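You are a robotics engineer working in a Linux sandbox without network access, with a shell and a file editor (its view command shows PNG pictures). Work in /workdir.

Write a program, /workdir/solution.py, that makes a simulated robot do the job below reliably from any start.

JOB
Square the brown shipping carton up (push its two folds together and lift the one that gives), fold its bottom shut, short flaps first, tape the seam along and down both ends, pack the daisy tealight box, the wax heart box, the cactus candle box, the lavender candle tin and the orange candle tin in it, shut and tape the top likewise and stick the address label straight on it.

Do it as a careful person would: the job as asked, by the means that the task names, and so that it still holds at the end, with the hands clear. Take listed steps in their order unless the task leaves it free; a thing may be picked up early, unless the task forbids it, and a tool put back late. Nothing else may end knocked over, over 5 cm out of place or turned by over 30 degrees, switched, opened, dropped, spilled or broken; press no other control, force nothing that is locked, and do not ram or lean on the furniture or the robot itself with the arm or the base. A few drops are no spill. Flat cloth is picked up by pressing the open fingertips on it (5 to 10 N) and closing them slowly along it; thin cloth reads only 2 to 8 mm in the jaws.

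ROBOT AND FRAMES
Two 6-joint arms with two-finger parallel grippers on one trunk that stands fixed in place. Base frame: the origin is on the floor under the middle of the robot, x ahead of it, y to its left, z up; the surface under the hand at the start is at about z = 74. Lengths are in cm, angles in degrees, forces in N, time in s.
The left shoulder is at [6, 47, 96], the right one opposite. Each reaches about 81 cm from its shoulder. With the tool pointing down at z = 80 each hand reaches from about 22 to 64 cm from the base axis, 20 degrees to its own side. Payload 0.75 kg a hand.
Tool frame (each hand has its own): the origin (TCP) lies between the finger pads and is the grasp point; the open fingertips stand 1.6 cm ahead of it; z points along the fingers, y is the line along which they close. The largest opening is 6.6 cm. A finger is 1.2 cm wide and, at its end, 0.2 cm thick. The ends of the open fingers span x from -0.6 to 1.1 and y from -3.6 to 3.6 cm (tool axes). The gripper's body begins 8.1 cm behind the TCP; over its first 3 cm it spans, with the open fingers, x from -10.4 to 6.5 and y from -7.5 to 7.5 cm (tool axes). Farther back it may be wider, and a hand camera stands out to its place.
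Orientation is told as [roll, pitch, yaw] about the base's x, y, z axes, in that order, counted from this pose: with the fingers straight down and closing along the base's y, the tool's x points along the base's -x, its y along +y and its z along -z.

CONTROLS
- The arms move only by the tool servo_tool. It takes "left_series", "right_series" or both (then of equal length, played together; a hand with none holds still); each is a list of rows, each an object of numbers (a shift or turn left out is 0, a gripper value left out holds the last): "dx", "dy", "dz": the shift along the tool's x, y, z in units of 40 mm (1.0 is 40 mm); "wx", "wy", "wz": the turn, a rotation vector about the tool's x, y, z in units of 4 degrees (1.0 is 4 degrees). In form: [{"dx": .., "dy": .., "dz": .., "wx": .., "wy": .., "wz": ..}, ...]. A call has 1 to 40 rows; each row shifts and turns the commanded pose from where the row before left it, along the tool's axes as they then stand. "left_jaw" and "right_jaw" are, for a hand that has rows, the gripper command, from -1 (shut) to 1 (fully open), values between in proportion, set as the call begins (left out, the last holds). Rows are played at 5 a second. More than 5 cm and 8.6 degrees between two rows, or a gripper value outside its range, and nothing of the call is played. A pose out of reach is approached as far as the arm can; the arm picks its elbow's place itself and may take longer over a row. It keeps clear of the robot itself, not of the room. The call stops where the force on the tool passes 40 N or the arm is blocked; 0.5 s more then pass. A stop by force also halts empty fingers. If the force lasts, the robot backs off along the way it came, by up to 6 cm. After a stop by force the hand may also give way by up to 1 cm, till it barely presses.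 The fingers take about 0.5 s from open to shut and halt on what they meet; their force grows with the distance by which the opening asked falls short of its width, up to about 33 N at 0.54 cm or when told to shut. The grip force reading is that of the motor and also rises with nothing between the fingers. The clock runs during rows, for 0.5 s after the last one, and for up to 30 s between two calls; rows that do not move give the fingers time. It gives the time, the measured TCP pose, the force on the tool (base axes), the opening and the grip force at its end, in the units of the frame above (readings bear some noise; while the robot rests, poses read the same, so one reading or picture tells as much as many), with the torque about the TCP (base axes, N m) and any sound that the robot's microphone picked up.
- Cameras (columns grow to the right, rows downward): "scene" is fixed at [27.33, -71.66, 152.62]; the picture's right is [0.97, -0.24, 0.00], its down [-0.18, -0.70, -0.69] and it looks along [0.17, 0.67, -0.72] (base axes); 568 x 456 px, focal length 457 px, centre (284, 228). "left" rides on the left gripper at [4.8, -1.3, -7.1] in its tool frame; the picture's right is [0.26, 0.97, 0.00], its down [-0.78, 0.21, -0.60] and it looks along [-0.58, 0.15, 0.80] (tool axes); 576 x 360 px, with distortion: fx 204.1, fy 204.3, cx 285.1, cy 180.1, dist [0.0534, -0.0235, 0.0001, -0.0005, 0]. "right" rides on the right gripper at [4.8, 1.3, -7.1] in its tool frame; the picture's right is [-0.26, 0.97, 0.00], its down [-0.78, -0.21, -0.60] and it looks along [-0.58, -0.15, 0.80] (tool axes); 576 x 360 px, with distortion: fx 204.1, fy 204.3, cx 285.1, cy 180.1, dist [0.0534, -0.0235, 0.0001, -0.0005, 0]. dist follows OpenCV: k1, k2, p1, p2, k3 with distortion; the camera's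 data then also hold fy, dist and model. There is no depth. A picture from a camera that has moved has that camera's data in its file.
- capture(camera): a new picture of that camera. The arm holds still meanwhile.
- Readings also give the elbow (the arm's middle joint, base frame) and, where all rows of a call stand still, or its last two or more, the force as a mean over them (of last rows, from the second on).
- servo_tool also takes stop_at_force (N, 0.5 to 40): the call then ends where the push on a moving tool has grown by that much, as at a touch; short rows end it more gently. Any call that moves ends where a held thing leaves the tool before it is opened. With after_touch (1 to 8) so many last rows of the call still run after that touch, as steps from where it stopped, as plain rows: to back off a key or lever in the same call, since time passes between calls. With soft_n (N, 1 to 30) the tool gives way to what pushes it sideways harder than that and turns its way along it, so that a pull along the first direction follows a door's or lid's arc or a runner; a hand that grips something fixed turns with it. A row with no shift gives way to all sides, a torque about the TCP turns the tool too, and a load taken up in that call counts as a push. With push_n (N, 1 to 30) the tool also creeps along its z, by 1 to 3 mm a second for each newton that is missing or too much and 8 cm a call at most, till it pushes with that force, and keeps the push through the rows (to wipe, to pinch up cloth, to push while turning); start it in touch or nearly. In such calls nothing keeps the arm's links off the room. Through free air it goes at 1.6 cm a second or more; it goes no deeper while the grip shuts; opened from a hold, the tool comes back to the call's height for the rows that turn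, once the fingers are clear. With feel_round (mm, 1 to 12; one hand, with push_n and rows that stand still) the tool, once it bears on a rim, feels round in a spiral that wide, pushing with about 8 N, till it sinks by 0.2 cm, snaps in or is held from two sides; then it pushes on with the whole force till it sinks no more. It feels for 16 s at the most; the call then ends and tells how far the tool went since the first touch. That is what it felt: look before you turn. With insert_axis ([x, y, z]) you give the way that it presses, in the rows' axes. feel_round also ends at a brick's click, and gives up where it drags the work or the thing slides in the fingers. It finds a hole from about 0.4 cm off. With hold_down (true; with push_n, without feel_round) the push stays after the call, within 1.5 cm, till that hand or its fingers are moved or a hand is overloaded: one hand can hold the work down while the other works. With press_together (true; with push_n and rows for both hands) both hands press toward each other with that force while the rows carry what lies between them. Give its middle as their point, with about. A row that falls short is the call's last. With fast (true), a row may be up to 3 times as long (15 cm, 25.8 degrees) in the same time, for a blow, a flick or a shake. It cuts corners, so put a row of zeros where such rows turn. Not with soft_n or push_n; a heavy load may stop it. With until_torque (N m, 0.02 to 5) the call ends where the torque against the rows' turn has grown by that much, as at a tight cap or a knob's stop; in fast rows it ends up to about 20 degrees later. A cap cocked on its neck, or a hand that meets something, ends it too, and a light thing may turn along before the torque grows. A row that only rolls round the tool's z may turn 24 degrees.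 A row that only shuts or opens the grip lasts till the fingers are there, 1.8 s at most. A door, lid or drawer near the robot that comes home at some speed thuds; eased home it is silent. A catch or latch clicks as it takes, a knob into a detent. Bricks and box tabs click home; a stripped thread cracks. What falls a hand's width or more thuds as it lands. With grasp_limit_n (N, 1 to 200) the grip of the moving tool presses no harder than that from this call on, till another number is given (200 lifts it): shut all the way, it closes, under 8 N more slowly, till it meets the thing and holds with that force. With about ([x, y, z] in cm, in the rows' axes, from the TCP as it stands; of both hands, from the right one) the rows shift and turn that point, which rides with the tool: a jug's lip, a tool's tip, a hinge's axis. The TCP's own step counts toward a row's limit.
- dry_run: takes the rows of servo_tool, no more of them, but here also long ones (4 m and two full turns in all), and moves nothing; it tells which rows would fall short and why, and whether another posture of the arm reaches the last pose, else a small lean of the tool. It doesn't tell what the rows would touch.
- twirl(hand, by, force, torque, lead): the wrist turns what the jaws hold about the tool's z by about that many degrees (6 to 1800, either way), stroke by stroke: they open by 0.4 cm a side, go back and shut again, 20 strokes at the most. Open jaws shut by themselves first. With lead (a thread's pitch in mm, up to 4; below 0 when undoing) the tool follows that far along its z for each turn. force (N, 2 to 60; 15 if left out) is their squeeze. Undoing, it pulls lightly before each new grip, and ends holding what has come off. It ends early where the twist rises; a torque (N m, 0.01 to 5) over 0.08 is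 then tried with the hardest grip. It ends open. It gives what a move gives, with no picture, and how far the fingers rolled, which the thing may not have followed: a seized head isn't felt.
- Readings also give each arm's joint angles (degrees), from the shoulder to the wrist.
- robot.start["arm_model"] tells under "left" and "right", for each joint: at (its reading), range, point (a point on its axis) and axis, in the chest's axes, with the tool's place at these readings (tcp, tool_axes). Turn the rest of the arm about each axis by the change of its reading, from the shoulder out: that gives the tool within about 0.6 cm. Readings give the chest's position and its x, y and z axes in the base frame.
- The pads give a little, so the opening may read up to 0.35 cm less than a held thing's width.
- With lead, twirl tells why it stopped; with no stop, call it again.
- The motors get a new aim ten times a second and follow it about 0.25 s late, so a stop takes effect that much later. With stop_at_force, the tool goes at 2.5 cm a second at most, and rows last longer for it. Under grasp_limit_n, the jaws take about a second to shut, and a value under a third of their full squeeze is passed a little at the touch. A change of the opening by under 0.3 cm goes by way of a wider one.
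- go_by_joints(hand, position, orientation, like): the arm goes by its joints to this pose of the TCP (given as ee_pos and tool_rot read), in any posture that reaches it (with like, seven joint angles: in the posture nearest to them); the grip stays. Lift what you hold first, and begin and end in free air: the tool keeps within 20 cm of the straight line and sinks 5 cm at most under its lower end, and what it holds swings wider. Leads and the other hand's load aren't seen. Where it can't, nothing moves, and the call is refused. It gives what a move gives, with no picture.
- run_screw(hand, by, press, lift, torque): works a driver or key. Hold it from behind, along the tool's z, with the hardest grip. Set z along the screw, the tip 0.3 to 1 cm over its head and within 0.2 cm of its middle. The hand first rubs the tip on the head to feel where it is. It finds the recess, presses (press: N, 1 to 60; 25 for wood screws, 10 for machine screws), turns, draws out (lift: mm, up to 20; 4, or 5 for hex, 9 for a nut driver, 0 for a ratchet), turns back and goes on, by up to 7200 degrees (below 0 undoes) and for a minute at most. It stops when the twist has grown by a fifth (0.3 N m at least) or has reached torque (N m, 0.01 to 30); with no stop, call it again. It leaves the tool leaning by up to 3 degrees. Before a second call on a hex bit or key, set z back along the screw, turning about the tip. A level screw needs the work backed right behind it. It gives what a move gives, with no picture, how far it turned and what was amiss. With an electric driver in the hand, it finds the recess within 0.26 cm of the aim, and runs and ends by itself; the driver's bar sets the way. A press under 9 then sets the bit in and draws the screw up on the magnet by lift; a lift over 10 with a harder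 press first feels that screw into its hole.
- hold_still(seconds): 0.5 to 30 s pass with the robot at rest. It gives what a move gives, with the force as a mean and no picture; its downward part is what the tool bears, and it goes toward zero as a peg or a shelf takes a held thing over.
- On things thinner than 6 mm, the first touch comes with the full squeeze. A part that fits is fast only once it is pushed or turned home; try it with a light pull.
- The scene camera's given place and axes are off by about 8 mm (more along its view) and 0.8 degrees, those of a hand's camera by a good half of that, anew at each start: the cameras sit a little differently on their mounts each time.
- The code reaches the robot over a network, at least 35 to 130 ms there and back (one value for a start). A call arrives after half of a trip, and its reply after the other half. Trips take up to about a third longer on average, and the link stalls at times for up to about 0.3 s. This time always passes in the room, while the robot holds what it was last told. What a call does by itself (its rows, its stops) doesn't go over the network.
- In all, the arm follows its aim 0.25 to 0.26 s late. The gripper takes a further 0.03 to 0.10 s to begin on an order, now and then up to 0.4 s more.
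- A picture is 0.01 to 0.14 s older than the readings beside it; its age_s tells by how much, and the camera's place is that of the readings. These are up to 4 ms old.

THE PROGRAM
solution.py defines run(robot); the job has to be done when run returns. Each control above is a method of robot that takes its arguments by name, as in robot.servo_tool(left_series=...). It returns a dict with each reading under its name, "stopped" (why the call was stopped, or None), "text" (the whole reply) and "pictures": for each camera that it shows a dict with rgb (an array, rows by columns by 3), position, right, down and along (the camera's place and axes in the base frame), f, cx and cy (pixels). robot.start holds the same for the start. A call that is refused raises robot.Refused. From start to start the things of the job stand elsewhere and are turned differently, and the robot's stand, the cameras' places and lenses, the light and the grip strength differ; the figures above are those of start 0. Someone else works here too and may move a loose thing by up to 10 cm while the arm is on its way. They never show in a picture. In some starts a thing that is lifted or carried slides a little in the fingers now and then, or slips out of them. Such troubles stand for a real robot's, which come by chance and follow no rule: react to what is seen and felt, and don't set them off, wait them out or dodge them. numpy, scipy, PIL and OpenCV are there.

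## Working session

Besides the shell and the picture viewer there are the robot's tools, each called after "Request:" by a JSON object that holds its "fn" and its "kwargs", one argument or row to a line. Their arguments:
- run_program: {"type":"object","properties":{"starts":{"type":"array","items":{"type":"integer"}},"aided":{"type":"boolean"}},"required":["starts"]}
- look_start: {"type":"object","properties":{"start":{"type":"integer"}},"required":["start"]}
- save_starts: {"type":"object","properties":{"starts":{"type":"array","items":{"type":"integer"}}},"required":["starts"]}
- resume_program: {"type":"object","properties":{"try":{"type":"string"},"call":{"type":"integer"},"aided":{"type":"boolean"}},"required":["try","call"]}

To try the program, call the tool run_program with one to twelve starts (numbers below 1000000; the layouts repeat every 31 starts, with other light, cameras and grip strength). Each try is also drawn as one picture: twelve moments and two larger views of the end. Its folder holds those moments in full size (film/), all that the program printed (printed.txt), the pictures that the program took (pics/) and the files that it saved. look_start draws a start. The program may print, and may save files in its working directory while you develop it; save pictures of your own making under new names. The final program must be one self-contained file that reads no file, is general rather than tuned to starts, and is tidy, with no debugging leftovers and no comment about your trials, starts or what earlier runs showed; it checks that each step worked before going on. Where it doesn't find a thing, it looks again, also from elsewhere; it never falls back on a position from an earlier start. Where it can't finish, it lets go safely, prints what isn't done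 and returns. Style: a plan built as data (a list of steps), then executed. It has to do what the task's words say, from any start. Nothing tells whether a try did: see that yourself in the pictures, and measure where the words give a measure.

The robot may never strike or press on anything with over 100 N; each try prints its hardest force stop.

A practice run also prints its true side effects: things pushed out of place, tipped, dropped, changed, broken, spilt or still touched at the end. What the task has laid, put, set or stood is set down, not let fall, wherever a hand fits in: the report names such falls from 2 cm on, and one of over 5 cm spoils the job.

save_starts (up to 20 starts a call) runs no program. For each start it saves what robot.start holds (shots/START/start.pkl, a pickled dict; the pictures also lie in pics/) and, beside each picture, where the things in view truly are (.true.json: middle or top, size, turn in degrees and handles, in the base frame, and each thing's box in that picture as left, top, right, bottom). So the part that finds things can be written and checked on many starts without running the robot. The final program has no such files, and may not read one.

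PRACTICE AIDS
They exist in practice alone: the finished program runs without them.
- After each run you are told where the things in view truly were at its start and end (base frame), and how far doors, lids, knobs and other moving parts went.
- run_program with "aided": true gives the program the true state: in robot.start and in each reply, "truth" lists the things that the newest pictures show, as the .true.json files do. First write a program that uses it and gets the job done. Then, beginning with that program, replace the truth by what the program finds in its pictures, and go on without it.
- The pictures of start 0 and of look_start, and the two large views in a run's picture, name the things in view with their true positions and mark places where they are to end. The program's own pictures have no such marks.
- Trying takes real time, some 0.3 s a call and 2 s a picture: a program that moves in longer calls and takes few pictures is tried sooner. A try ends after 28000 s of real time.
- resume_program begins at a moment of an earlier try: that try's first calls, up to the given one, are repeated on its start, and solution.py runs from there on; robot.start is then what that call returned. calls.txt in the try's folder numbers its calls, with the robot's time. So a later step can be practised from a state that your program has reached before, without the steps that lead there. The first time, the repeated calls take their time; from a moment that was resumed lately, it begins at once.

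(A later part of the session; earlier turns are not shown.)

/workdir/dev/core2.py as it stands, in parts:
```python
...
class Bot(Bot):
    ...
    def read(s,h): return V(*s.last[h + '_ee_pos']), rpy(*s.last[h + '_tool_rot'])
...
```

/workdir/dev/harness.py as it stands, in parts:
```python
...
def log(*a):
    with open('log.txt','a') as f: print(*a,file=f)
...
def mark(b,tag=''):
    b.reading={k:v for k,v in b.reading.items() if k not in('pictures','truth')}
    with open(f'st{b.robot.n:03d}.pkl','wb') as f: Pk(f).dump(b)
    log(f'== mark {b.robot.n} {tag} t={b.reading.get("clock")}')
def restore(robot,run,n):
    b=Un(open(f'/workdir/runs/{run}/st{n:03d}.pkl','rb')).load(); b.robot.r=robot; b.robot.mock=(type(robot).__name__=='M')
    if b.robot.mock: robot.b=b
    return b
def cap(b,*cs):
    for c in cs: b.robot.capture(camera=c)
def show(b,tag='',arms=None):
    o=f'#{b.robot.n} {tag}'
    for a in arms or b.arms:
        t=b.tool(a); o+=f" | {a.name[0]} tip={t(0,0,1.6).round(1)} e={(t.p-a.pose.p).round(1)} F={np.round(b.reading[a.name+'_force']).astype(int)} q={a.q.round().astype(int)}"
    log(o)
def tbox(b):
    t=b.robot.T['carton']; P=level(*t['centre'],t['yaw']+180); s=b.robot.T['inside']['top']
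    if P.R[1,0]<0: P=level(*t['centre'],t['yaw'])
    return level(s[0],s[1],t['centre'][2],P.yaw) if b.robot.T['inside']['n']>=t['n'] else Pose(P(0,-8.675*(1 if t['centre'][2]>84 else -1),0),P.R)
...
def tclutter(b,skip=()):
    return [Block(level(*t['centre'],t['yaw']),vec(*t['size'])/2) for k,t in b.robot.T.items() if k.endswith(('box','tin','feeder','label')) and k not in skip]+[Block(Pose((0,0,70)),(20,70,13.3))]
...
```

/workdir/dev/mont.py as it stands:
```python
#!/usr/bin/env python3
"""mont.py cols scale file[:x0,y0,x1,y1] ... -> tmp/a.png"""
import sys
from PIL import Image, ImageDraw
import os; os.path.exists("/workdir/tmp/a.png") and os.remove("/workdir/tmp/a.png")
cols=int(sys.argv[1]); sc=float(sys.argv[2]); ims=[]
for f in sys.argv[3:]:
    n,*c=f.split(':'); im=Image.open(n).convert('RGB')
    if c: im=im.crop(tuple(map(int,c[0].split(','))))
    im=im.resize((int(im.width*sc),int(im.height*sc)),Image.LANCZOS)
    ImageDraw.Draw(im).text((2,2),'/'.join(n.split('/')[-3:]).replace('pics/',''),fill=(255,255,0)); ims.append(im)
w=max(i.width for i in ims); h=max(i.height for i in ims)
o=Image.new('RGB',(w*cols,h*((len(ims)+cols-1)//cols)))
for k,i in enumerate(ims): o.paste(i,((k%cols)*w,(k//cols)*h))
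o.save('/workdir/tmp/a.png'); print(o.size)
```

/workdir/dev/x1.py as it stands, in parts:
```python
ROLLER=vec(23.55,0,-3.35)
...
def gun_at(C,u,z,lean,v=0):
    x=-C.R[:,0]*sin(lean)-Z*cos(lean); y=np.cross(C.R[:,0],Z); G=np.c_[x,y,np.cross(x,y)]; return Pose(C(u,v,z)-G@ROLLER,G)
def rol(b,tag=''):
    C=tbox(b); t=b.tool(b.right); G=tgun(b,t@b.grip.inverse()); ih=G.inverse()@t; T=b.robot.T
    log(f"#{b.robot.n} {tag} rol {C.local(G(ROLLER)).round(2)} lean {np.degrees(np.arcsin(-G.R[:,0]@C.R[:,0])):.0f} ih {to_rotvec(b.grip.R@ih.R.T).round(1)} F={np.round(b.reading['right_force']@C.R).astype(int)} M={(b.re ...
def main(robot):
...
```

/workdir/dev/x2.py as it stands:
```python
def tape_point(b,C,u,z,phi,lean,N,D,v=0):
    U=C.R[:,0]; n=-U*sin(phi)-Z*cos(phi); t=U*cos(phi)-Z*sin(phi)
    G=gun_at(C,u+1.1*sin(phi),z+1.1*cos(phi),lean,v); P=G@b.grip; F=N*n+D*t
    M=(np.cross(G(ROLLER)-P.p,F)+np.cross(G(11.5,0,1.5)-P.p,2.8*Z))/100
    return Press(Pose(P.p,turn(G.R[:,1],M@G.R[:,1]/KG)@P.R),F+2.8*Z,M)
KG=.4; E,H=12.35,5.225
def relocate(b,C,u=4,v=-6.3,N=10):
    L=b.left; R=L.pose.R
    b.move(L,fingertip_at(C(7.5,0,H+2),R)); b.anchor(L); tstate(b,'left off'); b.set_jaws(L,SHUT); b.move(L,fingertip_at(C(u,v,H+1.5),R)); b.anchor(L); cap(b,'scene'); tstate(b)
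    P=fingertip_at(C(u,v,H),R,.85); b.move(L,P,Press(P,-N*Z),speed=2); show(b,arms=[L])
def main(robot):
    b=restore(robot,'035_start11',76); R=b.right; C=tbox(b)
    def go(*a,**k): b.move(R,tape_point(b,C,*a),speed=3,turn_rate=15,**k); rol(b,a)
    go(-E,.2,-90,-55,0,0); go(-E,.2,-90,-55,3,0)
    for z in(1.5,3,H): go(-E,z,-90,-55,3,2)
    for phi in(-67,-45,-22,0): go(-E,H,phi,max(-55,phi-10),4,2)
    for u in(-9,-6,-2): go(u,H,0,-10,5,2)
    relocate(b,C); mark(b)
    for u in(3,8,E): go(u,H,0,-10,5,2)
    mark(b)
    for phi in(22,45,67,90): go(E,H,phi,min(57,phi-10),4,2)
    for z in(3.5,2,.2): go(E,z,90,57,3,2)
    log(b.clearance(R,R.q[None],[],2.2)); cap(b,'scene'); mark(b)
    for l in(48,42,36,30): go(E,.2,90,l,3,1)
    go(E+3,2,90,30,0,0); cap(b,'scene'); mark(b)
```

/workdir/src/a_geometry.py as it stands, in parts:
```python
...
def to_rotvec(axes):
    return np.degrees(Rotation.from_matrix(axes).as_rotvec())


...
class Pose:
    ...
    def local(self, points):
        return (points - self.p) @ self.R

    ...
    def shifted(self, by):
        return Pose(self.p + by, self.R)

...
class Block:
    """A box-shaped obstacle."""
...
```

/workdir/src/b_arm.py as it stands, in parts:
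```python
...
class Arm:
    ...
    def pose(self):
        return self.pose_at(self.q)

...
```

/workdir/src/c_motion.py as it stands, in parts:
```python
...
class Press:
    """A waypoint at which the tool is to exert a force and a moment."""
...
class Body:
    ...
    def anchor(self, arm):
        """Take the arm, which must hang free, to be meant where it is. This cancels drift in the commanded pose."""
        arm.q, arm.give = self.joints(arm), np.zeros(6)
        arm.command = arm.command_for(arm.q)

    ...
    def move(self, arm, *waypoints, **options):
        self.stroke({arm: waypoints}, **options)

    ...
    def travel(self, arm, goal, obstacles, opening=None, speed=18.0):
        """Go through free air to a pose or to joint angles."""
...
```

View /workdir/tmp/a.png

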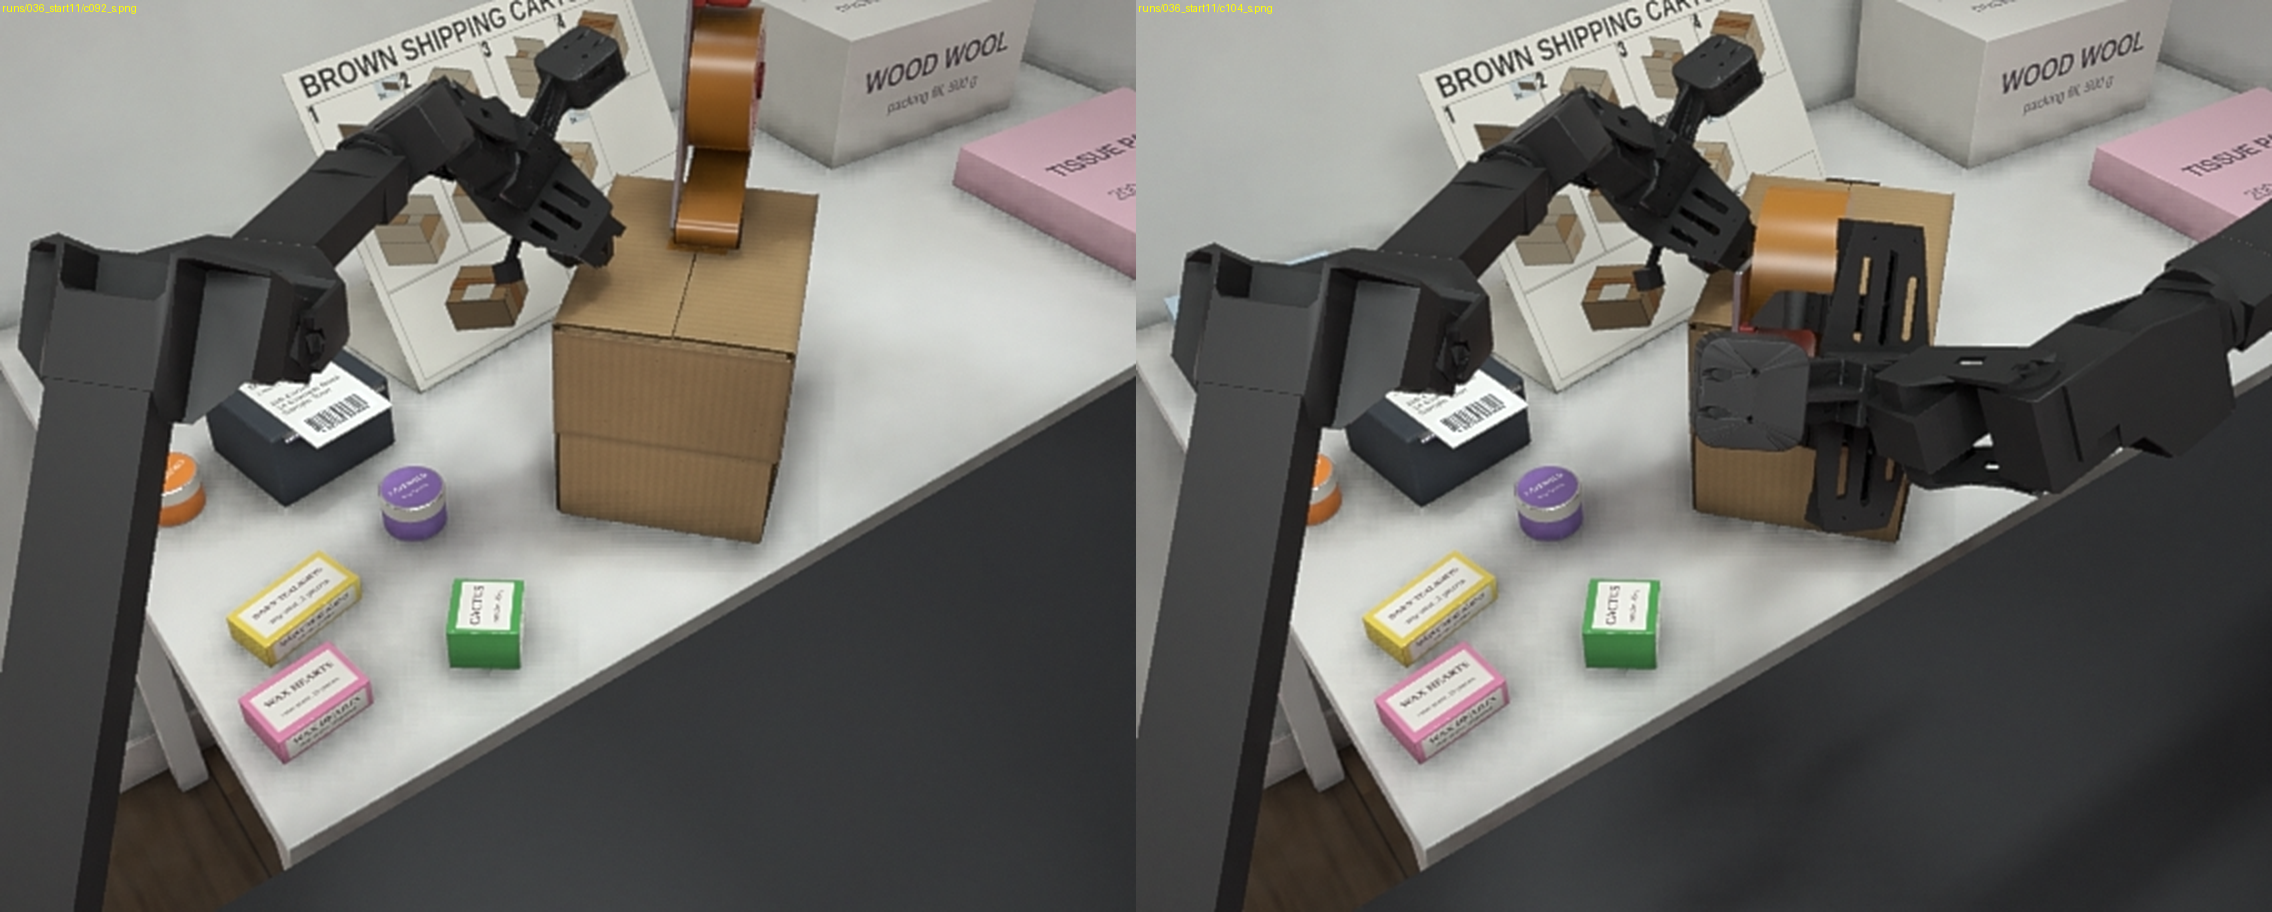

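```bash
cd /workdir && for r in 024 030 031 032; do echo == $r; dev/lg runs/${r}_start11 | cut -c1-200 | head -60; done; cat dev/gunrec.py | head -30
```

```text
== 024
#79 6 rol [-13.32 0.49 5.3] ax [-0.05 1. 0.] X [0.06 0.01 -1.] F=[-5 -8 -8] box [39.8 -12.3 87.6] -94.0 90 [90, 89] []
#80 6.3 rol [-13.11 0.41 5.55] ax [-0.04 1. 0.] X [-0.04 0. -1.] F=[-5 -8 -7] box [39.8 -12.3 87.6] -94.0 90 [90, 89] []
 TEXT 81 ['heard: rip']
#81 6.3 rol [-13.04 0.41 5.67] ax [-0.03 1. 0.] X [-0.08 0. -1.] F=[-4 -10 -6] box [39.8 -12.3 87.6] -94.0 90 [90, 89] []
#82 6.3 rol [-12.77 0.49 5.71] ax [-0.04 1. 0.] X [-0.14 -0. -0.99] F=[-4 -12 -5] box [39.8 -12.3 87.6] -94.0 90 [90, 89] []
#83 6.3 rol [-12.31 0.53 5.83] ax [0.01 1. -0.01] X [-0.24 -0.01 -0.97] F=[-3 -13 -4] box [39.7 -12.2 87.6] -94.0 90 [90, 90] []
== 030
#69 | l tip=[40.6 -8.8 93.2] e=[0.3 -0.4 2.] F=[3 -3 15] | r tip=[40. -43.9 98.8] e=[-0.2 -0. -0.4] F=[8 -5 -5]
#71 rol [-14.99 -0.25 0.25] lean -75 F=[-3 3 3] M=-0.45 w=2.14 box [39.8 -12.3 87.6] -94.0 90 [90, 90] []
#72 -13.5 rol [-13.59 -0.07 0.17] lean -75 F=[3 -4 -14] M=-0.16 w=2.14 box [39.8 -12.3 87.6] -94.0 90 [90, 90] []
#73 -13.0 rol [-13.64 0.25 -0.07] lean -73 F=[3 -8 -14] M=-0.20 w=2.14 box [39.8 -12.3 87.6] -94.0 90 [90, 90] []
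#74 -12.5 rol [-13.73 -0.31 -0.09] lean -73 F=[3 -11 -15] M=-0.22 w=2.15 box [39.8 -11.9 87.6] -93.0 90 [90, 90] []
#75 -12.0 rol [-13.58 -0.32 -0.31] lean -72 F=[4 -10 -8] M=-0.55 w=2.15 box [39.9 -11.6 87.6] -93.0 90 [90, 90] []
#76 -11.5 rol [-13.58 -0.32 -0.31] lean -72 F=[4 -10 -9] M=-0.49 w=2.15 box [39.9 -11.2 87.6] -93.0 90 [90, 90] []
#77 -11.0 rol [-13.67 -0.38 -0.51] lean -71 F=[4 -10 -10] M=-0.53 w=2.15 box [40. -10.6 87.6] -92.0 90 [90, 90] []
#78 1 rol [-13.6 -0.45 -0.36] lean -70 F=[4 -8 -16] M=-0.48 w=2.19 box [40. -10.6 87.6] -92.0 90 [90, 90] []
#79 2 rol [-13.6 -0.43 -0.21] lean -68 F=[5 -8 -16] M=-0.67 w=2.19 box [40. -10.6 87.6] -92.0 90 [90, 90] []
 TEXT 80 ['heard: rip']
#80 3 rol [-13.62 -0.84 0.81] lean -68 F=[5 -6 -15] M=-0.61 w=2.19 box [40. -10.6 87.6] -92.0 90 [90, 90] []
 TEXT 81 ['heard: rip']
#81 4 rol [-13.5 -1.11 1.77] lean -68 F=[4 -6 -16] M=-0.62 w=2.19 box [40. -10.6 87.6] -92.0 90 [90, 90] []
== 031
#83 (-13, 3, -70) rol [-13.63 -0.72 2.35] lean -67 F=[-1 -4 -14] M=-0.47 w=2.19 box [40. -10.6 87.6] -92.0 90 [90, 90] []
#84 (-13.1, 5, -60) rol [-13.64 -1.56 4.31] lean -57 F=[0 -2 -13] M=-0.09 w=2.19 box [40. -10.6 87.6] -92.0 90 [90, 90] []
#85 (-12.8, 6, -50) rol [-13.57 -1.67 5.36] lean -47 F=[3 -2 -10] M=-0.08 w=2.19 box [40. -10.6 87.6] -92.0 90 [90, 90] []
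#86 (-12, 6.3, -45) rol [-12.92 -1.35 6.] lean -43 F=[1 -3 -8] M=-0.03 w=2.19 box [40. -10.6 87.6] -92.0 90 [90, 90] []
#87 (-10, 6.1, -42) rol [-10.66 -2.23 6.7] lean -41 F=[-3 -2 -6] M=0.03 w=2.16 box [40. -10.6 87.6] -92.0 90 [90, 90] []
#88 (-8, 6.1, -42) rol [-8.24 -2.55 6.7] lean -43 F=[-8 -3 -4] M=0.01 w=2.08 box [40. -10.6 87.6] -92.0 90 [90, 90] []
 TEXT 90 ['heard: snap']
#90 -48 rol [-8.32 -2.64 6.45] lean -48 F=[0 2 2] M=0.15 w=2.11 box [40. -10.6 87.6] -92.0 90 [90, 90] []
#91 -54 rol [-8.4 -2.52 6.95] lean -55 F=[0 1 5] M=0.15 w=2.11 box [40. -10.6 87.6] -92.0 90 [90, 90] []
#92 -60 rol [-8.53 -2.56 7.05] lean -60 F=[1 1 4] M=0.23 w=2.11 box [39.8 -10.5 87.6] -92.0 90 [90, 90] []
#93 -66 rol [-8.55 -2.78 7.48] lean -67 F=[1 0 5] M=0.23 w=2.11 box [39.8 -10.5 87.6] -92.0 90 [90, 90] []
#95 (-8, 5) rol [-8.61 -2.82 7.65] lean -69 F=[1 -2 7] M=0.51 w=2.13 box [39.7 -10.5 87.6] -92.0 90 [90, 90] []
#96 (-7, 5) rol [-8.19 -2.88 7.78] lean -70 F=[1 -12 5] M=0.68 w=2.11 box [39.7 -10.5 87.6] -92.0 90 [90, 90] []
#97 (-6, 6) rol [-7.12 -3.54 8.66] lean -68 F=[0 -10 -7] M=0.20 w=2.11 box [39.7 -10.5 87.6] -92.0 90 [90, 90] []
#98 (-6, 8) rol [-6.82 -4.8 8.96] lean -64 F=[2 -1 -12] M=-0.10 w=2.11 box [39.7 -10.5 87.6] -92.0 90 [90, 90] []
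#99 (-6, 11) rol [-6.81 -4.62 11.63] lean -64 F=[2 0 -11] M=-0.16 w=2.08 box [39.7 -10.5 87.6] -92.0 90 [90, 90] []
== 032
0 4.5 0 [array([4.6, 0.4, -0.2]), np.float64(-0.4), array([4.3, 0.5, -0.2]), np.float64(12.5), array([3.9, 0.3, -0.1]), np.float64(35.1)] 2.2 28.2 [-13. 15. 105. -0. 61. -31.]
20 4.5 -0.8 [array([4.6, -0.3, -0.2]), np.float64(19.8), array([4.1, -0.3, -0.2]), np.float64(33.3), array([4. , -0.3, -0.1]), np.float64(40.8)] 2.14 27.7 [-19. 5. 119. 18. 41. -49.]
20 4.5 0 [array([4.5, 0.5, -0.1]), np.float64(19.6), array([4.3, 0.5, -0.1]), np.float64(32.3), array([4.1, 0.4, -0.1]), np.float64(36.7)] 2.16 27.8 [-18. 6. 121. 19. 39. -49.]
20 5.3 1.1 [array([5.1, 0.8, -0.1]), np.float64(20.5), array([4.9, 0.9, -0.1]), np.float64(31.0), array([4.7, 1. , -0.1]), np.float64(33.5)] 2.16 27.5 [-16. 7. 121. 19. 37. -48.]
35 4.5 0 [array([4.6, 0.3, -0.3]), np.float64(34.9), array([4.6, 0.3, -0.2]), np.float64(35.2), array([4.5, 0.4, -0.1]), np.float64(35.5)] 2.2 28.2 [-18. 1. 133. 50. 23. -74.]
35 4.5 1.0 [array([4.9, 0.8, -0.2]), np.float64(35.5), array([4.8, 0.9, -0.2]), np.float64(35.4), array([4.7, 1. , -0.]), np.float64(35.3)] 2.18 27.5 [-16. 2. 135. 54. 21. -78.]
 TEXT 55 ['stopped in row 1 (right hand): the force on the tool passed its limit at 40 N (the readings are from after the stop); the commanded pose is now the measured one']
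STOP stopped in row 1 (right hand): the force on the tool passed its limit at 40 N (the readings are from after the stop); the commanded pose is now the measured one
#56 | l tip=[43.9 46.6 110.8] e=[-0.3 -0. 0.7] F=[5 1 5] | r tip=[43.7 -51.8 74.8] e=[0. 0. 0.] F=[0 0 3]
#56 t=95.1 carton [41.7, -11.5, 74.2] yaw -84.0 tilt 0 pe gun [46.5, -49.1, 76.9] yaw 16.0 tilt 0 [[37.9, -53.3, 76.9]] | rW [43.7, -31.9, 74.5] 2.0 | bW [43.4, -28.4, 75.2] 178.0 | rB -0 fB 0 bB 0 bT
ABORT stopped
import sys,pickle,runpy,os
os.chdir('/workdir/tmp'); S={}; exec(open('/workdir/dev/core.py').read()+open('/workdir/dev/core2.py').read(),S); globals().update(S)
H=pickle.load(open(f'/workdir/runs/{sys.argv[1]}/cmds.pkl','rb'))
b=Bot.__new__(Bot); b.off=OFFS[int(sys.argv[1].split('start')[1])]
SH.update({h:SH[h]+BASES[int(sys.argv[1].split('start')[1])][h] for h in HANDS})
for n in sorted(H):
    if n<int(sys.argv[2]): continue
    b.cmd,b.T,b.aim,b.qd,b.fs,b.last=H[n]; t=b.T['red tape gun']
    if t['n']!=n: continue
    p,R=b.pose('right'); h=V(*t['handles'][0]); c=V(*t['centre'])
    print(n,'h',R.T@(h-p),'c-h',R.T@(c-h),'w',b.last['right_grip_width'],b.last['right_finger_force'],'dq',(b.q('right')+b.off['right']-b.qd['right']).round(1),'tilt',t['tilt'],b.q('right').round())
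```

```bash
cd /workdir && python3 - <<'E'
s=open('dev/x1.py').read()
i=s.index('    log(f"#{b.robot.n} {tag} rol'); j=s.index('def main')
s=s[:i]+'''    log(f"#{b.robot.n} {tag} rol {C.local(G(ROLLER)).round(2)} ln {np.degrees(np.arcsin(-G.R[:,0]@C.R[:,0])):.0f} ax {np.degrees(G.R[:,1]@C.R)[[0,2]].round()} ih {to_rotvec(b.grip.R@ih.R.T).round()} box {C.p[:2].round(1)} {C.yaw:.0f}",b.heard[6:])\n'''+s[j:]
open('dev/x1.py','w').write(s)
s=open('dev/x2.py').read()
s=s[:s.index('def main')].replace("M@G.R[:,1]/KG","np.cross(G(ROLLER)-P.p,F)/100@G.R[:,1]/KG").replace("KG=.4; E,H=12.35,5.225","KG=.7; E,H=12.35,5.35")
open('dev/x2.py','w').write(s)
E
cat > dev/x3.py <<'E'
def main(robot):
    b=restore(robot,'035_start11',76); R=b.right; C=tbox(b)
    def go(*a,**k): b.move(R,tape_point(b,C,*a),speed=3,turn_rate=15,**k); rol(b,a)
    go(-E,0,-90,-55,4,0)
    for z in(1.5,3,4.5): go(-E,z,-90,-55,4,2)
    go(-E,H,-45,-55,5,2)
    go(-12,H,0,-25,7,2)
    for u in(-10,-8,-6): go(u,H,0,-20,9,2)
    for u in(-4,-2): go(u,H,0,-20,13,2)
    relocate(b,C); mark(b)
    for u,l in((0,0),(2,10),(4,20),(6,25),(9,25),(12,25)): go(u,H,0,l,10,2)
    mark(b)
    go(E+.3,4.7,60,40,0,3); go(E+.3,4,90,57,0,2)
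    for z in(3.5,2,0): go(E,z,90,57,4,2)
    mark(b)
    for l in(48,42,36,30): go(E,0,90,l,3,1)
    go(E+3,2,90,30,0,0); go(E+3,12,90,30,0,0,-12); cap(b,'scene'); mark(b)
E
N=3 dev/b x1.py x2.py x3.py
```

```text
#108 (15.35, 2, 90, 30, 0, 0) rol [16.45  0.    2.  ] ln 30 ax [-0. -0.] ih [0. 0. 0.] box [ 41.6 -15.4] 132  rip
ABORT Trouble('the right arm does not reach [ 35.8  10.4 117.5] (joints [ 74.  48.  11. -42.  93.   7.])') [('main', "go(E+3,2,90,30,0,0); go(E+3,12,90,30,0,0,-12); cap(b,'scene'"), ('go', 'def go(*a,
wall 0 cpu 2
```

Request:
{"fn": "resume_program", "kwargs": {
  "try": "035_start11",
  "call": 76,
  "aided": true
}}

```text
start 11: the program ran to its end; ended at 221 s after 32 calls; force stops 0; side effects: parcel back bottom is still touched; parcel gun is still touched; picture: runs/037_start11/film.png
truly, at the start (base frame, cm): brown shipping carton middle [41.7, -11.5, 74.2], turned -84.0 degrees; daisy tealight box middle [42.2, 21.9, 75.2], turned -75.0 degrees; brown shipping carton inside top [37.3, -11.9, 82.8], turned -84.0 degrees; wax heart box middle [33.7, 25.1, 75.3], turned -82.0 degrees; cactus candle box middle [31.8, 11.5, 76.0], turned -38.0 degrees; lavender candle tin middle [46.2, 9.4, 75.9], turned -85.0 degrees; orange candle tin middle [59.5, 24.9, 75.9], turned 122.0 degrees; address label middle [57.1, 12.1, 81.5], turned -80.0 degrees; brown shipping carton left bottom flap middle [32.4, -8.9, 74.9], turned to 0.0 degrees (shut 90.0, open 0.0); brown shipping carton front bottom flap middle [32.4, -12.4, 74.2], turned to 0.0 degrees (shut 90.0, open 0.0); brown shipping carton left wall middle [41.4, -8.0, 74.9], turned to 2.0 degrees (shut 90.0, open 0.0); brown shipping carton back bottom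 flap middle [34.0, -29.3, 75.2], turned to 0.0 degrees (shut 90.0, open 0.0); brown shipping carton left top flap middle [50.3, -7.1, 74.9], turned to 0.0 degrees (shut 90.0, open 0.0); label feeder middle [59.7, 12.6, 77.7], turned -80.0 degrees; brown shipping carton front top flap middle [51.1, -10.6, 74.2], turned to 0.0 degrees (shut 90.0, open 0.0); brown shipping carton back wall middle [43.4, -28.4, 75.2], turned to 178.0 degrees (shut 90.0, open 0.0)
truly, at the end (base frame, cm): brown shipping carton middle [35.3, -21.0, 87.6], turned -48.0 degrees; daisy tealight box middle [42.2, 21.9, 75.2], turned -75.0 degrees; brown shipping carton inside top [41.8, -15.2, 92.1], turned -48.0 degrees; wax heart box middle [33.7, 25.1, 75.3], turned -82.0 degrees; cactus candle box middle [31.8, 11.5, 76.0], turned -38.0 degrees; lavender candle tin middle [46.2, 9.4, 75.9], turned -85.0 degrees; orange candle tin middle [59.5, 24.9, 75.9], turned 122.0 degrees; address label middle [57.1, 12.1, 81.5], turned -80.0 degrees; brown shipping carton back bottom flap middle [45.0, -12.3, 92.7], turned to 90.3 degrees (shut 90.0, open 0.0); red tape gun middle [28.6, -0.8, 105.2], turned -51.0 degrees; brown shipping carton left bottom flap middle [36.6, -9.3, 92.3], turned to 90.0 degrees (shut 90.0, open 0.0); brown shipping carton back wall middle [48.3, -9.4, 87.6], turned to 89.8 degrees (shut 90.0, open 0.0); brown shipping carton front bottom flap middle [38.6, -18.1, 92.7], turned to 90.1 degrees (shut 90.0, open 0.0); brown shipping carton left wall middle [33.7, -6.1, 87.6], turned to 90.2 degrees (shut 90.0, open 0.0); brown shipping carton back top flap middle [48.2, -9.5, 78.3], turned to 1.5 degrees (shut 90.0, open 0.0); brown shipping carton left top flap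 middle [33.7, -6.1, 78.6], turned to -0.0 degrees (shut 90.0, open 0.0)
truly, parts that move: brown shipping carton left bottom flap turns from 90 (shut) to 0 (open) degrees: 0 at the start, 0 to 90 on the way, 90 at the end; brown shipping carton front bottom flap turns from 90 (shut) to 0 (open) degrees: 0 at the start, 0 to 90.3 on the way, 90.1 at the end; brown shipping carton left wall turns from 90 (shut) to 0 (open) degrees: 2 at the start, 2 to 90.3 on the way, 90.2 at the end; brown shipping carton back bottom flap turns from 90 (shut) to 0 (open) degrees: 0 at the start, 0 to 90.3 on the way, 90.3 at the end; brown shipping carton left top flap turns from 90 (shut) to 0 (open) degrees: 0 at the start, 0 to 0 on the way, -0 at the end; brown shipping carton front top flap turns from 90 (shut) to 0 (open) degrees: 0 at the start, 0 to 0 on the way, 0 at the end; brown shipping carton back wall turns from 90 (shut) to 0 (open) degrees: 178 at the start, 89.7 to 178 on the way, 89.8 at the end; brown shipping carton right bottom flap turns from 90 (shut) to 0 (open) degrees: 90 at the start, 90 to 90 on the way, 90 at the end
```

```bash
cd /workdir && dev/lg; python3 dev/mont.py 2 2.5 $(ls $(dev/last)c*_s.png | sed 's/$/:200,40,460,300/')
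```

```text
#77 (-12.35, 0, -90, -55, 4, 0) rol [-13.51 0.22 0.42] ln -54 ax [1. 0.] ih [0. -1. -0.] box [41.5 -15.3] 132 rip
#78 (-12.35, 1.5, -90, -55, 4, 2) rol [-13.44 0.59 2.] ln -54 ax [1. 0.] ih [0. -2. -0.] box [41.4 -15.1] 132 rip
#79 (-12.35, 3, -90, -55, 4, 2) rol [-13.39 0.53 3.63] ln -54 ax [1. -0.] ih [-0. -2. -0.] box [41.4 -15.1] 132 
#80 (-12.35, 4.5, -90, -55, 4, 2) rol [-13.44 0.31 5.02] ln -54 ax [1. 0.] ih [0. -2. 0.] box [41.3 -15.1] 132 rip
#81 (-12.35, 5.35, -45, -55, 5, 2) rol [-11.96 0.54 6.46] ln -54 ax [2. -1.] ih [0. -2. -1.] box [41.7 -15.4] 132 
#82 (-12, 5.35, 0, -25, 7, 2) rol [-11.09 0.54 6.57] ln -26 ax [1. -1.] ih [-0. 1. -0.] box [41.7 -15.4] 132 rip
#83 (-10, 5.35, 0, -20, 9, 2) rol [-9.22 0.69 6.54] ln -21 ax [1. -1.] ih [-0. 1. -0.] box [41.7 -15.4] 132 rip
#84 (-8, 5.35, 0, -20, 9, 2) rol [-7.52 0.71 6.45] ln -20 ax [1. -1.] ih [-0. 0. -0.] box [41.7 -15.4] 132 rip
#85 (-6, 5.35, 0, -20, 9, 2) rol [-5.43 0.69 6.37] ln -20 ax [-0. -2.] ih [1. 0. -0.] box [41.7 -15.4] 132 rip
#86 (-4, 5.35, 0, -20, 13, 2) rol [-3.14 1.02 6.43] ln -21 ax [1. -2.] ih [0. 2. -0.] box [41.7 -15.4] 132 rip
#87 (-2, 5.35, 0, -20, 13, 2) rol [-0.92 0.91 6.5] ln -22 ax [1. -2.] ih [0. 3. -0.] box [41.7 -15.4] 132 rip
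#88 left off box [41.7 -15.3 87.6] -48.0 tilt 90 lW 90.2 lB 90 rB 90 fB 90 bB 90 lT -0
#91 box [41.7 -15.3 87.6] -48.0 tilt 90 lW 90.2 lB 90 rB 90 fB 90 bB 90 bT 1
#92 | l tip=[43.8 -9. 93.8] e=[0.2 -0.2 0.2] F=[-2 1 18] q=[47 45 53 36 51 -55]
== mark 92 t=189.0
#93 (0, 5.35, 0, 0, 10, 2) rol [1.89 1.1 6.38] ln -4 ax [0. -2.] ih [-0. 3. -0.] box [41.7 -15.3] 132 rip
#94 (2, 5.35, 0, 10, 10, 2) rol [4.13 1.04 6.45] ln 6 ax [-1. -2.] ih [1. 3. -1.] box [41.8 -15.3] 132 rip
#95 (4, 5.35, 0, 20, 10, 2) rol [5.43 1.18 6.4] ln 18 ax [-1. -3.] ih [-0. 0. -2.] box [41.8 -15.3] 132 rip
#96 (6, 5.35, 0, 25, 10, 2) rol [7.06 1.14 6.34] ln 24 ax [-0. -3.] ih [-0. -1. -2.] box [41.8 -15.3] 132 rip
#97 (9, 5.35, 0, 25, 10, 2) rol [10.04 1.06 6.35] ln 24 ax [-2. -3.] ih [0. -0. -3.] box [41.8 -15.3] 132 rip
#98 (12, 5.35, 0, 25, 10, 2) rol [13.99 1.64 4.87] ln 23 ax [-2. -4.] ih [0. -0. -2.] box [41.8 -15.3] 132 rip
== mark 98 t=203.1
#99 (12.65, 4.7, 60, 40, 0, 3) rol [15.08 1.03 5.17] ln 38 ax [-1. -2.] ih [0. -1. -2.] box [41.8 -15.3] 132 
#100 (12.65, 4, 90, 57, 0, 2) rol [14.47 0.79 4.14] ln 56 ax [-3. -1.] ih [1. -1. -3.] box [41.8 -15.3] 132 
#101 (12.35, 3.5, 90, 57, 4, 2) rol [13.8 0.96 3.4] ln 56 ax [-3. -2.] ih [0. 1. -2.] box [41.8 -15.3] 132 
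#102 (12.35, 2, 90, 57, 4, 2) rol [13.83 0.89 1.72] ln 55 ax [-3. -1.] ih [1. 2. -2.] box [41.8 -15.3] 132 
#103 (12.35, 0, 90, 57, 4, 2) rol [13.75 0.96 -0.08] ln 55 ax [-3. -1.] ih [1. 2. -2.] box [41.8 -15.3] 132 
== mark 103 t=212.8
#104 (12.35, 0, 90, 48, 3, 1) rol [13.79 0.9 0.35] ln 47 ax [-2. -2.] ih [-0. 2. -2.] box [41.8 -15.3] 132 
#105 (12.35, 0, 90, 42, 3, 1) rol [13.69 0.79 0.41] ln 41 ax [-1. -2.] ih [-0. 2. -2.] box [41.8 -15.3] 132 
 TEXT 106 ['heard: snap']
#106 (12.35, 0, 90, 36, 3, 1) rol [14.12 0.83 0.48] ln 34 ax [-1. -2.] ih [-1. 2. -1.] box [41.8 -15.2] 132 snap
#107 (12.35, 0, 90, 30, 3, 1) rol [14.19 0.77 0.7] ln 28 ax [-2. -1.] ih [1. 2. -2.] box [41.8 -15.2] 132 
#108 (15.35, 2, 90, 30, 0, 0) rol [17.44 0.46 2.6] ln 28 ax [-1. -1.] ih [0. 2. -1.] box [41.8 -15.2] 132 
ABORT Trouble('the right arm does not reach [35.8 10.4 117.5] (joints [74. 48. 11. -42. 93. 7.])') [('main', "go(E+3,2,90,30,0,0); go(E+3,12,90,30,0,0,-12); cap(b,'scene'"), ('go', 'def go(*a,**k): b.move(R,tape_point(b,C,*a),spee
wall 68 cpu 3
(1300, 650)
```

View /workdir/tmp/a.png

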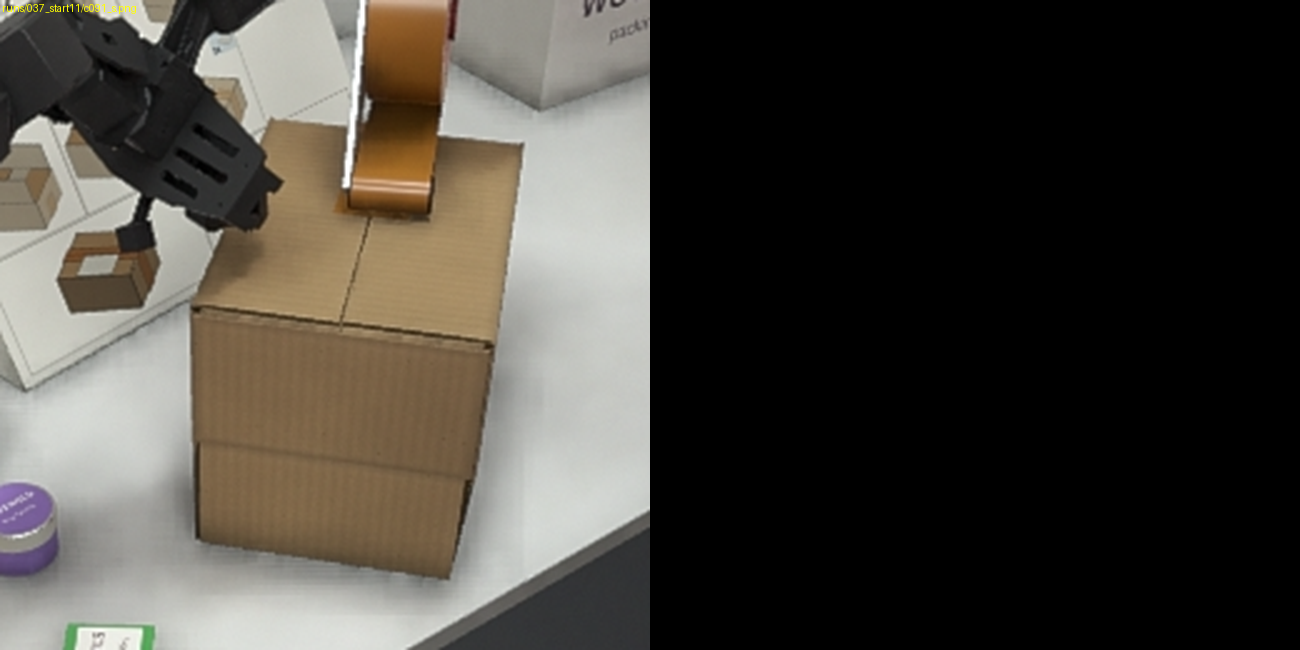

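```bash
cd /workdir && cat > dev/x3.py <<'E'
def main(robot):
    b=restore(robot,'037_start11',98); R=b.right; L=b.left; C=tbox(b)
    def go(*a,**k): b.move(R,tape_point(b,C,*a),speed=3,turn_rate=15,**k); rol(b,a)
    b.move(L,Press(L.pose,-18*Z)); show(b,arms=[L])
    go(E,4.3,90,45,1,1,-.7); go(E,4.3,90,58,3,0,-.7);  go(E,4.3,90,58,5,0,-.7); go(E,4.3,90,58,7,0,-.7)
    for z in(3,1.5,0): go(E,z,90,58,7,2,-.7)
    mark(b)
    for l in(48,42,36,30): go(E,0,90,l,3,1,-.7)
    go(E+3,2,90,30,0,0); b.anchor(R); b.move(L,L.pose.shifted(6*Z)); b.anchor(L)
    b.travel(R,gun_at(C,-16,8,-20,-10)@b.grip,tclutter(b)+[Block(C.shifted(-4.2*Z),(12.35,8.85,9.4))]); cap(b,'scene','right'); mark(b)
E
N=3 dev/b x1.py x2.py x3.py
```

```text
#111 (15.35, 2, 90, 30, 0, 0) rol [16.45 -0.    2.  ] ln 30 ax [-0. -0.] ih [ 0. -0.  0.] box [ 41.8 -15.3] 132  rip
ABORT Trouble('the right arm does not reach [ 67.  -26.9 112.2] (joints [  9.  50.  11.  34.  90. -17.])') [('main', 'b.travel(R,gun_at(C,-16,8,-20,-10)@b.grip,tclutter(b)+[Block'), ('travel', 'goal =
wall 0 cpu 2
```

Request:
{"fn": "resume_program", "kwargs": {
  "try": "037_start11",
  "call": 98,
  "aided": true
}}

```text
start 11: the program ran to its end; ended at 226 s after 14 calls; force stops 0; side effects: parcel gun is still touched; picture: runs/038_start11/film.png
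truly, at the start (base frame, cm): brown shipping carton middle [41.7, -11.5, 74.2], turned -84.0 degrees; daisy tealight box middle [42.2, 21.9, 75.2], turned -75.0 degrees; brown shipping carton inside top [37.3, -11.9, 82.8], turned -84.0 degrees; wax heart box middle [33.7, 25.1, 75.3], turned -82.0 degrees; cactus candle box middle [31.8, 11.5, 76.0], turned -38.0 degrees; lavender candle tin middle [46.2, 9.4, 75.9], turned -85.0 degrees; orange candle tin middle [59.5, 24.9, 75.9], turned 122.0 degrees; address label middle [57.1, 12.1, 81.5], turned -80.0 degrees; brown shipping carton left bottom flap middle [32.4, -8.9, 74.9], turned to 0.0 degrees (shut 90.0, open 0.0); brown shipping carton front bottom flap middle [32.4, -12.4, 74.2], turned to 0.0 degrees (shut 90.0, open 0.0); brown shipping carton left wall middle [41.4, -8.0, 74.9], turned to 2.0 degrees (shut 90.0, open 0.0); brown shipping carton back bottom flap middle [34.0, -29.3, 75.2], turned to 0.0 degrees (shut 90.0, open 0.0); brown shipping carton left top flap middle [50.3, -7.1, 74.9], turned to 0.0 degrees (shut 90.0, open 0.0); label feeder middle [59.7, 12.6, 77.7], turned -80.0 degrees; brown shipping carton front top flap middle [51.1, -10.6, 74.2], turned to 0.0 degrees (shut 90.0, open 0.0); brown shipping carton back wall middle [43.4, -28.4, 75.2], turned to 178.0 degrees (shut 90.0, open 0.0)
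truly, at the end (base frame, cm): brown shipping carton middle [35.5, -20.4, 87.6], turned -48.0 degrees; daisy tealight box middle [42.2, 21.9, 75.2], turned -75.0 degrees; brown shipping carton inside top [41.9, -14.6, 92.1], turned -48.0 degrees; wax heart box middle [33.7, 25.1, 75.3], turned -82.0 degrees; cactus candle box middle [31.8, 11.5, 76.0], turned -38.0 degrees; lavender candle tin middle [46.2, 9.4, 75.9], turned -85.0 degrees; orange candle tin middle [59.5, 24.9, 75.9], turned 122.0 degrees; address label middle [57.1, 12.1, 81.5], turned -80.0 degrees; red tape gun middle [28.6, -0.7, 105.5], turned -58.0 degrees; brown shipping carton back bottom flap middle [45.1, -11.6, 92.7], turned to 90.3 degrees (shut 90.0, open 0.0); brown shipping carton left bottom flap middle [36.7, -8.7, 92.3], turned to 90.0 degrees (shut 90.0, open 0.0); brown shipping carton back wall middle [48.3, -8.7, 87.6], turned to 89.8 degrees (shut 90.0, open 0.0); brown shipping carton front bottom flap middle [38.7, -17.5, 92.7], turned to 90.1 degrees (shut 90.0, open 0.0); brown shipping carton left wall middle [33.8, -5.5, 87.6], turned to 90.2 degrees (shut 90.0, open 0.0); brown shipping carton back top flap middle [48.2, -8.8, 78.3], turned to 2.0 degrees (shut 90.0, open 0.0); brown shipping carton left top flap middle [33.8, -5.5, 78.7], turned to -0.0 degrees (shut 90.0, open 0.0)
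truly, parts that move: brown shipping carton left bottom flap turns from 90 (shut) to 0 (open) degrees: 0 at the start, 0 to 90 on the way, 90 at the end; brown shipping carton front bottom flap turns from 90 (shut) to 0 (open) degrees: 0 at the start, 0 to 90.3 on the way, 90.1 at the end; brown shipping carton left wall turns from 90 (shut) to 0 (open) degrees: 2 at the start, 2 to 90.3 on the way, 90.2 at the end; brown shipping carton back bottom flap turns from 90 (shut) to 0 (open) degrees: 0 at the start, 0 to 90.3 on the way, 90.3 at the end; brown shipping carton left top flap turns from 90 (shut) to 0 (open) degrees: 0 at the start, 0 to 0 on the way, -0 at the end; brown shipping carton front top flap turns from 90 (shut) to 0 (open) degrees: 0 at the start, 0 to 0 on the way, 0 at the end; brown shipping carton back wall turns from 90 (shut) to 0 (open) degrees: 178 at the start, 89.7 to 178 on the way, 89.8 at the end; brown shipping carton right bottom flap turns from 90 (shut) to 0 (open) degrees: 90 at the start, 90 to 90 on the way, 90 at the end
```

```bash
cd /workdir && dev/lg; python3 dev/mont.py 1 2.5 $(ls $(dev/last)c*_s.png | sed 's/$/:200,40,460,300/')
```

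```text
#99 | l tip=[43.8 -9. 93.8] e=[0.2 -0.2 0.2] F=[-1 0 28] q=[47 45 53 36 51 -55]
#100 (12.35, 4.3, 90, 45, 1, 1, -0.7) rol [13.78 -0.04 4.78] ln 44 ax [-2. -2.] ih [0. 0. -3.] box [41.8 -15.3] 132 
#101 (12.35, 4.3, 90, 58, 3, 0, -0.7) rol [13.38 -0.1 5.52] ln 58 ax [-3. -1.] ih [1. 1. -3.] box [41.8 -15.3] 132 
#102 (12.35, 4.3, 90, 58, 5, 0, -0.7) rol [12.96 -0.16 5.6] ln 59 ax [-3. -1.] ih [1. 1. -2.] box [41.8 -15.3] 132 
#103 (12.35, 4.3, 90, 58, 7, 0, -0.7) rol [12.83 -0.23 5.73] ln 59 ax [-3. -1.] ih [0. 1. -2.] box [41.8 -15.3] 132 
#104 (12.35, 3, 90, 58, 7, 2, -0.7) rol [13.01 0.08 5.63] ln 62 ax [-3. -2.] ih [0. -0. -4.] box [41.8 -15.3] 132 
#105 (12.35, 1.5, 90, 58, 7, 2, -0.7) rol [13. -0.26 5.62] ln 65 ax [-2. -1.] ih [1. -3. -4.] box [41.8 -15.3] 132 
#106 (12.35, 0, 90, 58, 7, 2, -0.7) rol [12.92 -0.08 5.56] ln 68 ax [-2. -1.] ih [1. -6. -5.] box [41.8 -15.3] 132 
== mark 106 t=215.8
#107 (12.35, 0, 90, 48, 3, 1, -0.7) rol [12.91 -0.08 5.6] ln 55 ax [-2. -0.] ih [1. -6. -5.] box [41.9 -15.3] 132 
#108 (12.35, 0, 90, 42, 3, 1, -0.7) rol [12.9 0.11 5.65] ln 48 ax [-1. -1.] ih [-0. -5. -6.] box [41.9 -15.3] 132 
#109 (12.35, 0, 90, 36, 3, 1, -0.7) rol [13.81 0.7 3.27] ln 35 ax [-4. -2.] ih [1. 0. -6.] box [41.9 -15.3] 132 
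 TEXT 110 ['heard: snap, rip, snap']
#110 (12.35, 0, 90, 30, 3, 1, -0.7) rol [13.71 0.98 2.7] ln 31 ax [-3. -4.] ih [0. 0. -6.] box [42. -15.2] 132 snap, rip, snap
#111 (15.35, 2, 90, 30, 0, 0) rol [17.08 1.53 3.1] ln 30 ax [-3. -4.] ih [1. -0. -5.] box [42. -15.2] 132 
ABORT Trouble('the right arm does not reach [67. -26.9 112.2] (joints [9. 50. 11. 34. 90. -17.])') [('main', 'b.travel(R,gun_at(C,-16,8,-20,-10)@b.grip,tclutter(b)+[Block'), ('travel', 'goal = arm.joints_for(goal) if isinstance(go
wall 26 cpu 2ls: cannot access '/workdir/runs/038_start11/c*_s.png': No such file or directory
Traceback (most recent call last):
  File "/workdir/dev/mont.py", line 12, in <module>
    w=max(i.width for i in ims); h=max(i.height for i in ims)
ValueError: max() iterable argument is empty
```

View /workdir/tmp/a.png

```text
The path /workdir/tmp/a.png does not exist. Please provide a valid path.
```

```bash
cd /workdir && ls runs | tr '\n' ' '; for r in runs/00[2-9]* runs/010*; do echo $r $(ls $r/pics | grep -c right.png); done; python3 dev/mont.py 3 1.2 runs/038_start11/film/{06,08,09,10,11}*.png:150,0,568,330
```

```text
002_start1 004_start23 005_start23 006_start11 007_start11 008_start11 009_start11 011_start11 011_start25 012_start11 012_start25 013_start11 014_start11 015_start11 016_start11 017_start11 018_start11 019_start11 020_start11 021_start11 022_start11 023_start11 024_start11 025_start11 026_start11 027_start11 028_start11 029_start11 030_start11 031_start11 032_start11 032_start25 033_start11 034_start11 035_start11 036_start11 037_start11 038_start11 runs/002_start1 1
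runs/004_start23 8
runs/005_start23 11
runs/006_start11 2
runs/007_start11 3
runs/008_start11 4
runs/009_start11 2
runs/010* 0ls: cannot access 'runs/010*/pics': No such file or directory
Traceback (most recent call last):
  File "/workdir/dev/mont.py", line 8, in <module>
    n,*c=f.split(':'); im=Image.open(n).convert('RGB')
                          ~~~~~~~~~~^^^
FileNotFoundError: [Errno 2] No such file or directory: 'runs/038_start11/film/06*.png'
```

View /workdir/tmp/a.png

```text
The path /workdir/tmp/a.png does not exist. Please provide a valid path.
```

```bash
cd /workdir && sed -i 's/n,\*c=f.split(.:.); im=/n,*c=f.split(":"); n=sorted(__import__("glob").glob(n))[-1]; im=/' dev/mont.py; python3 dev/mont.py 4 0.55 runs/004_start23/pics/*right.png runs/005_start23/pics/*right.png
```

```text
(1264, 990)
```

View /workdir/tmp/a.png

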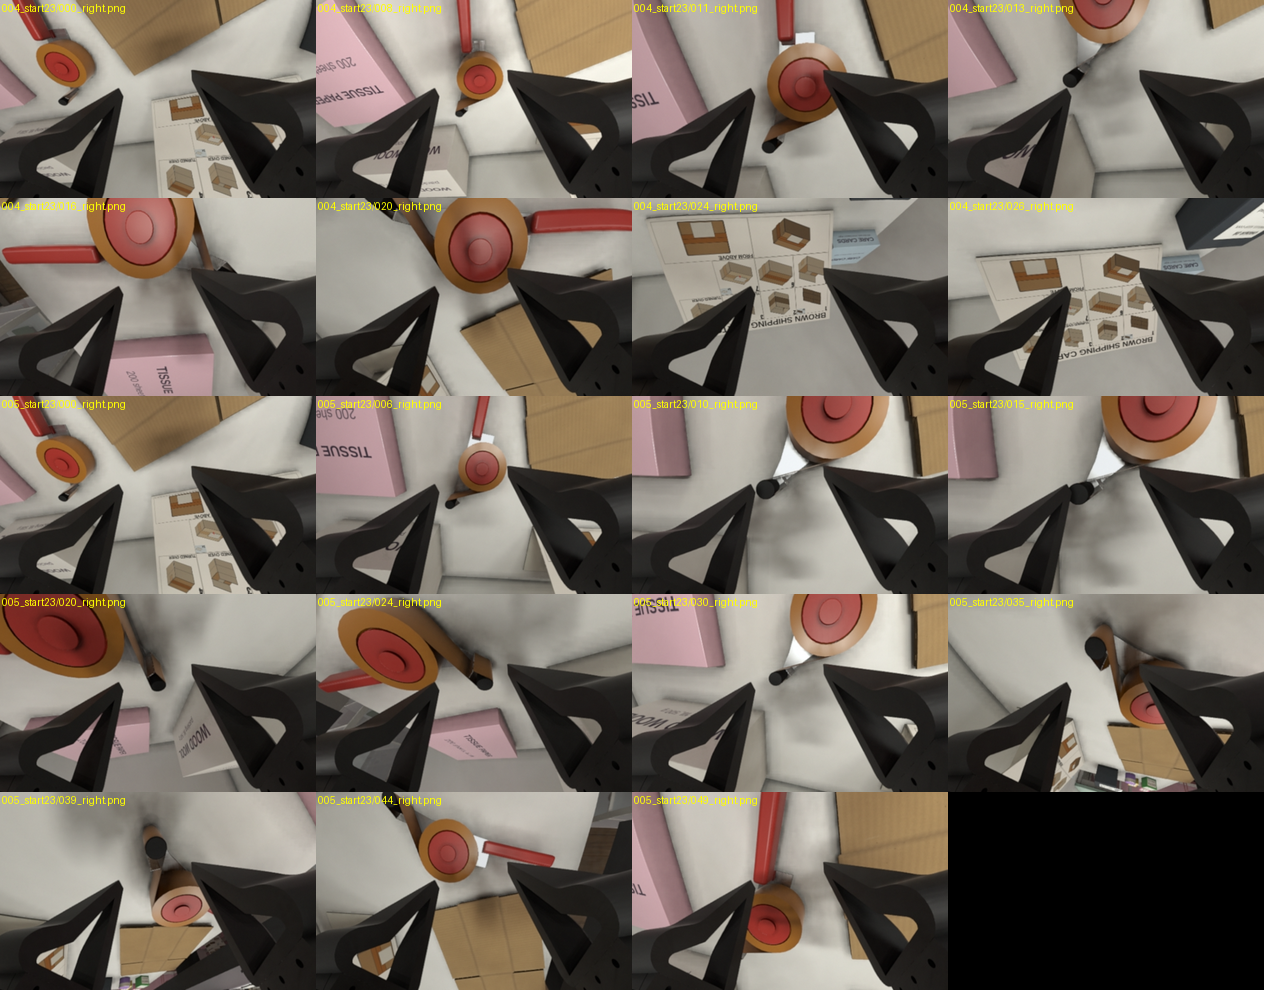

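```bash
cd /workdir && P=runs/005_start23/pics; python3 dev/mont.py 2 3.5 $P/015_right.png:200,70,380,210 $P/039_right.png:200,40,380,180 $P/024_right.png:190,60,370,200 $P/035_right.png:220,40,400,180
```

```text
(1260, 980)
```

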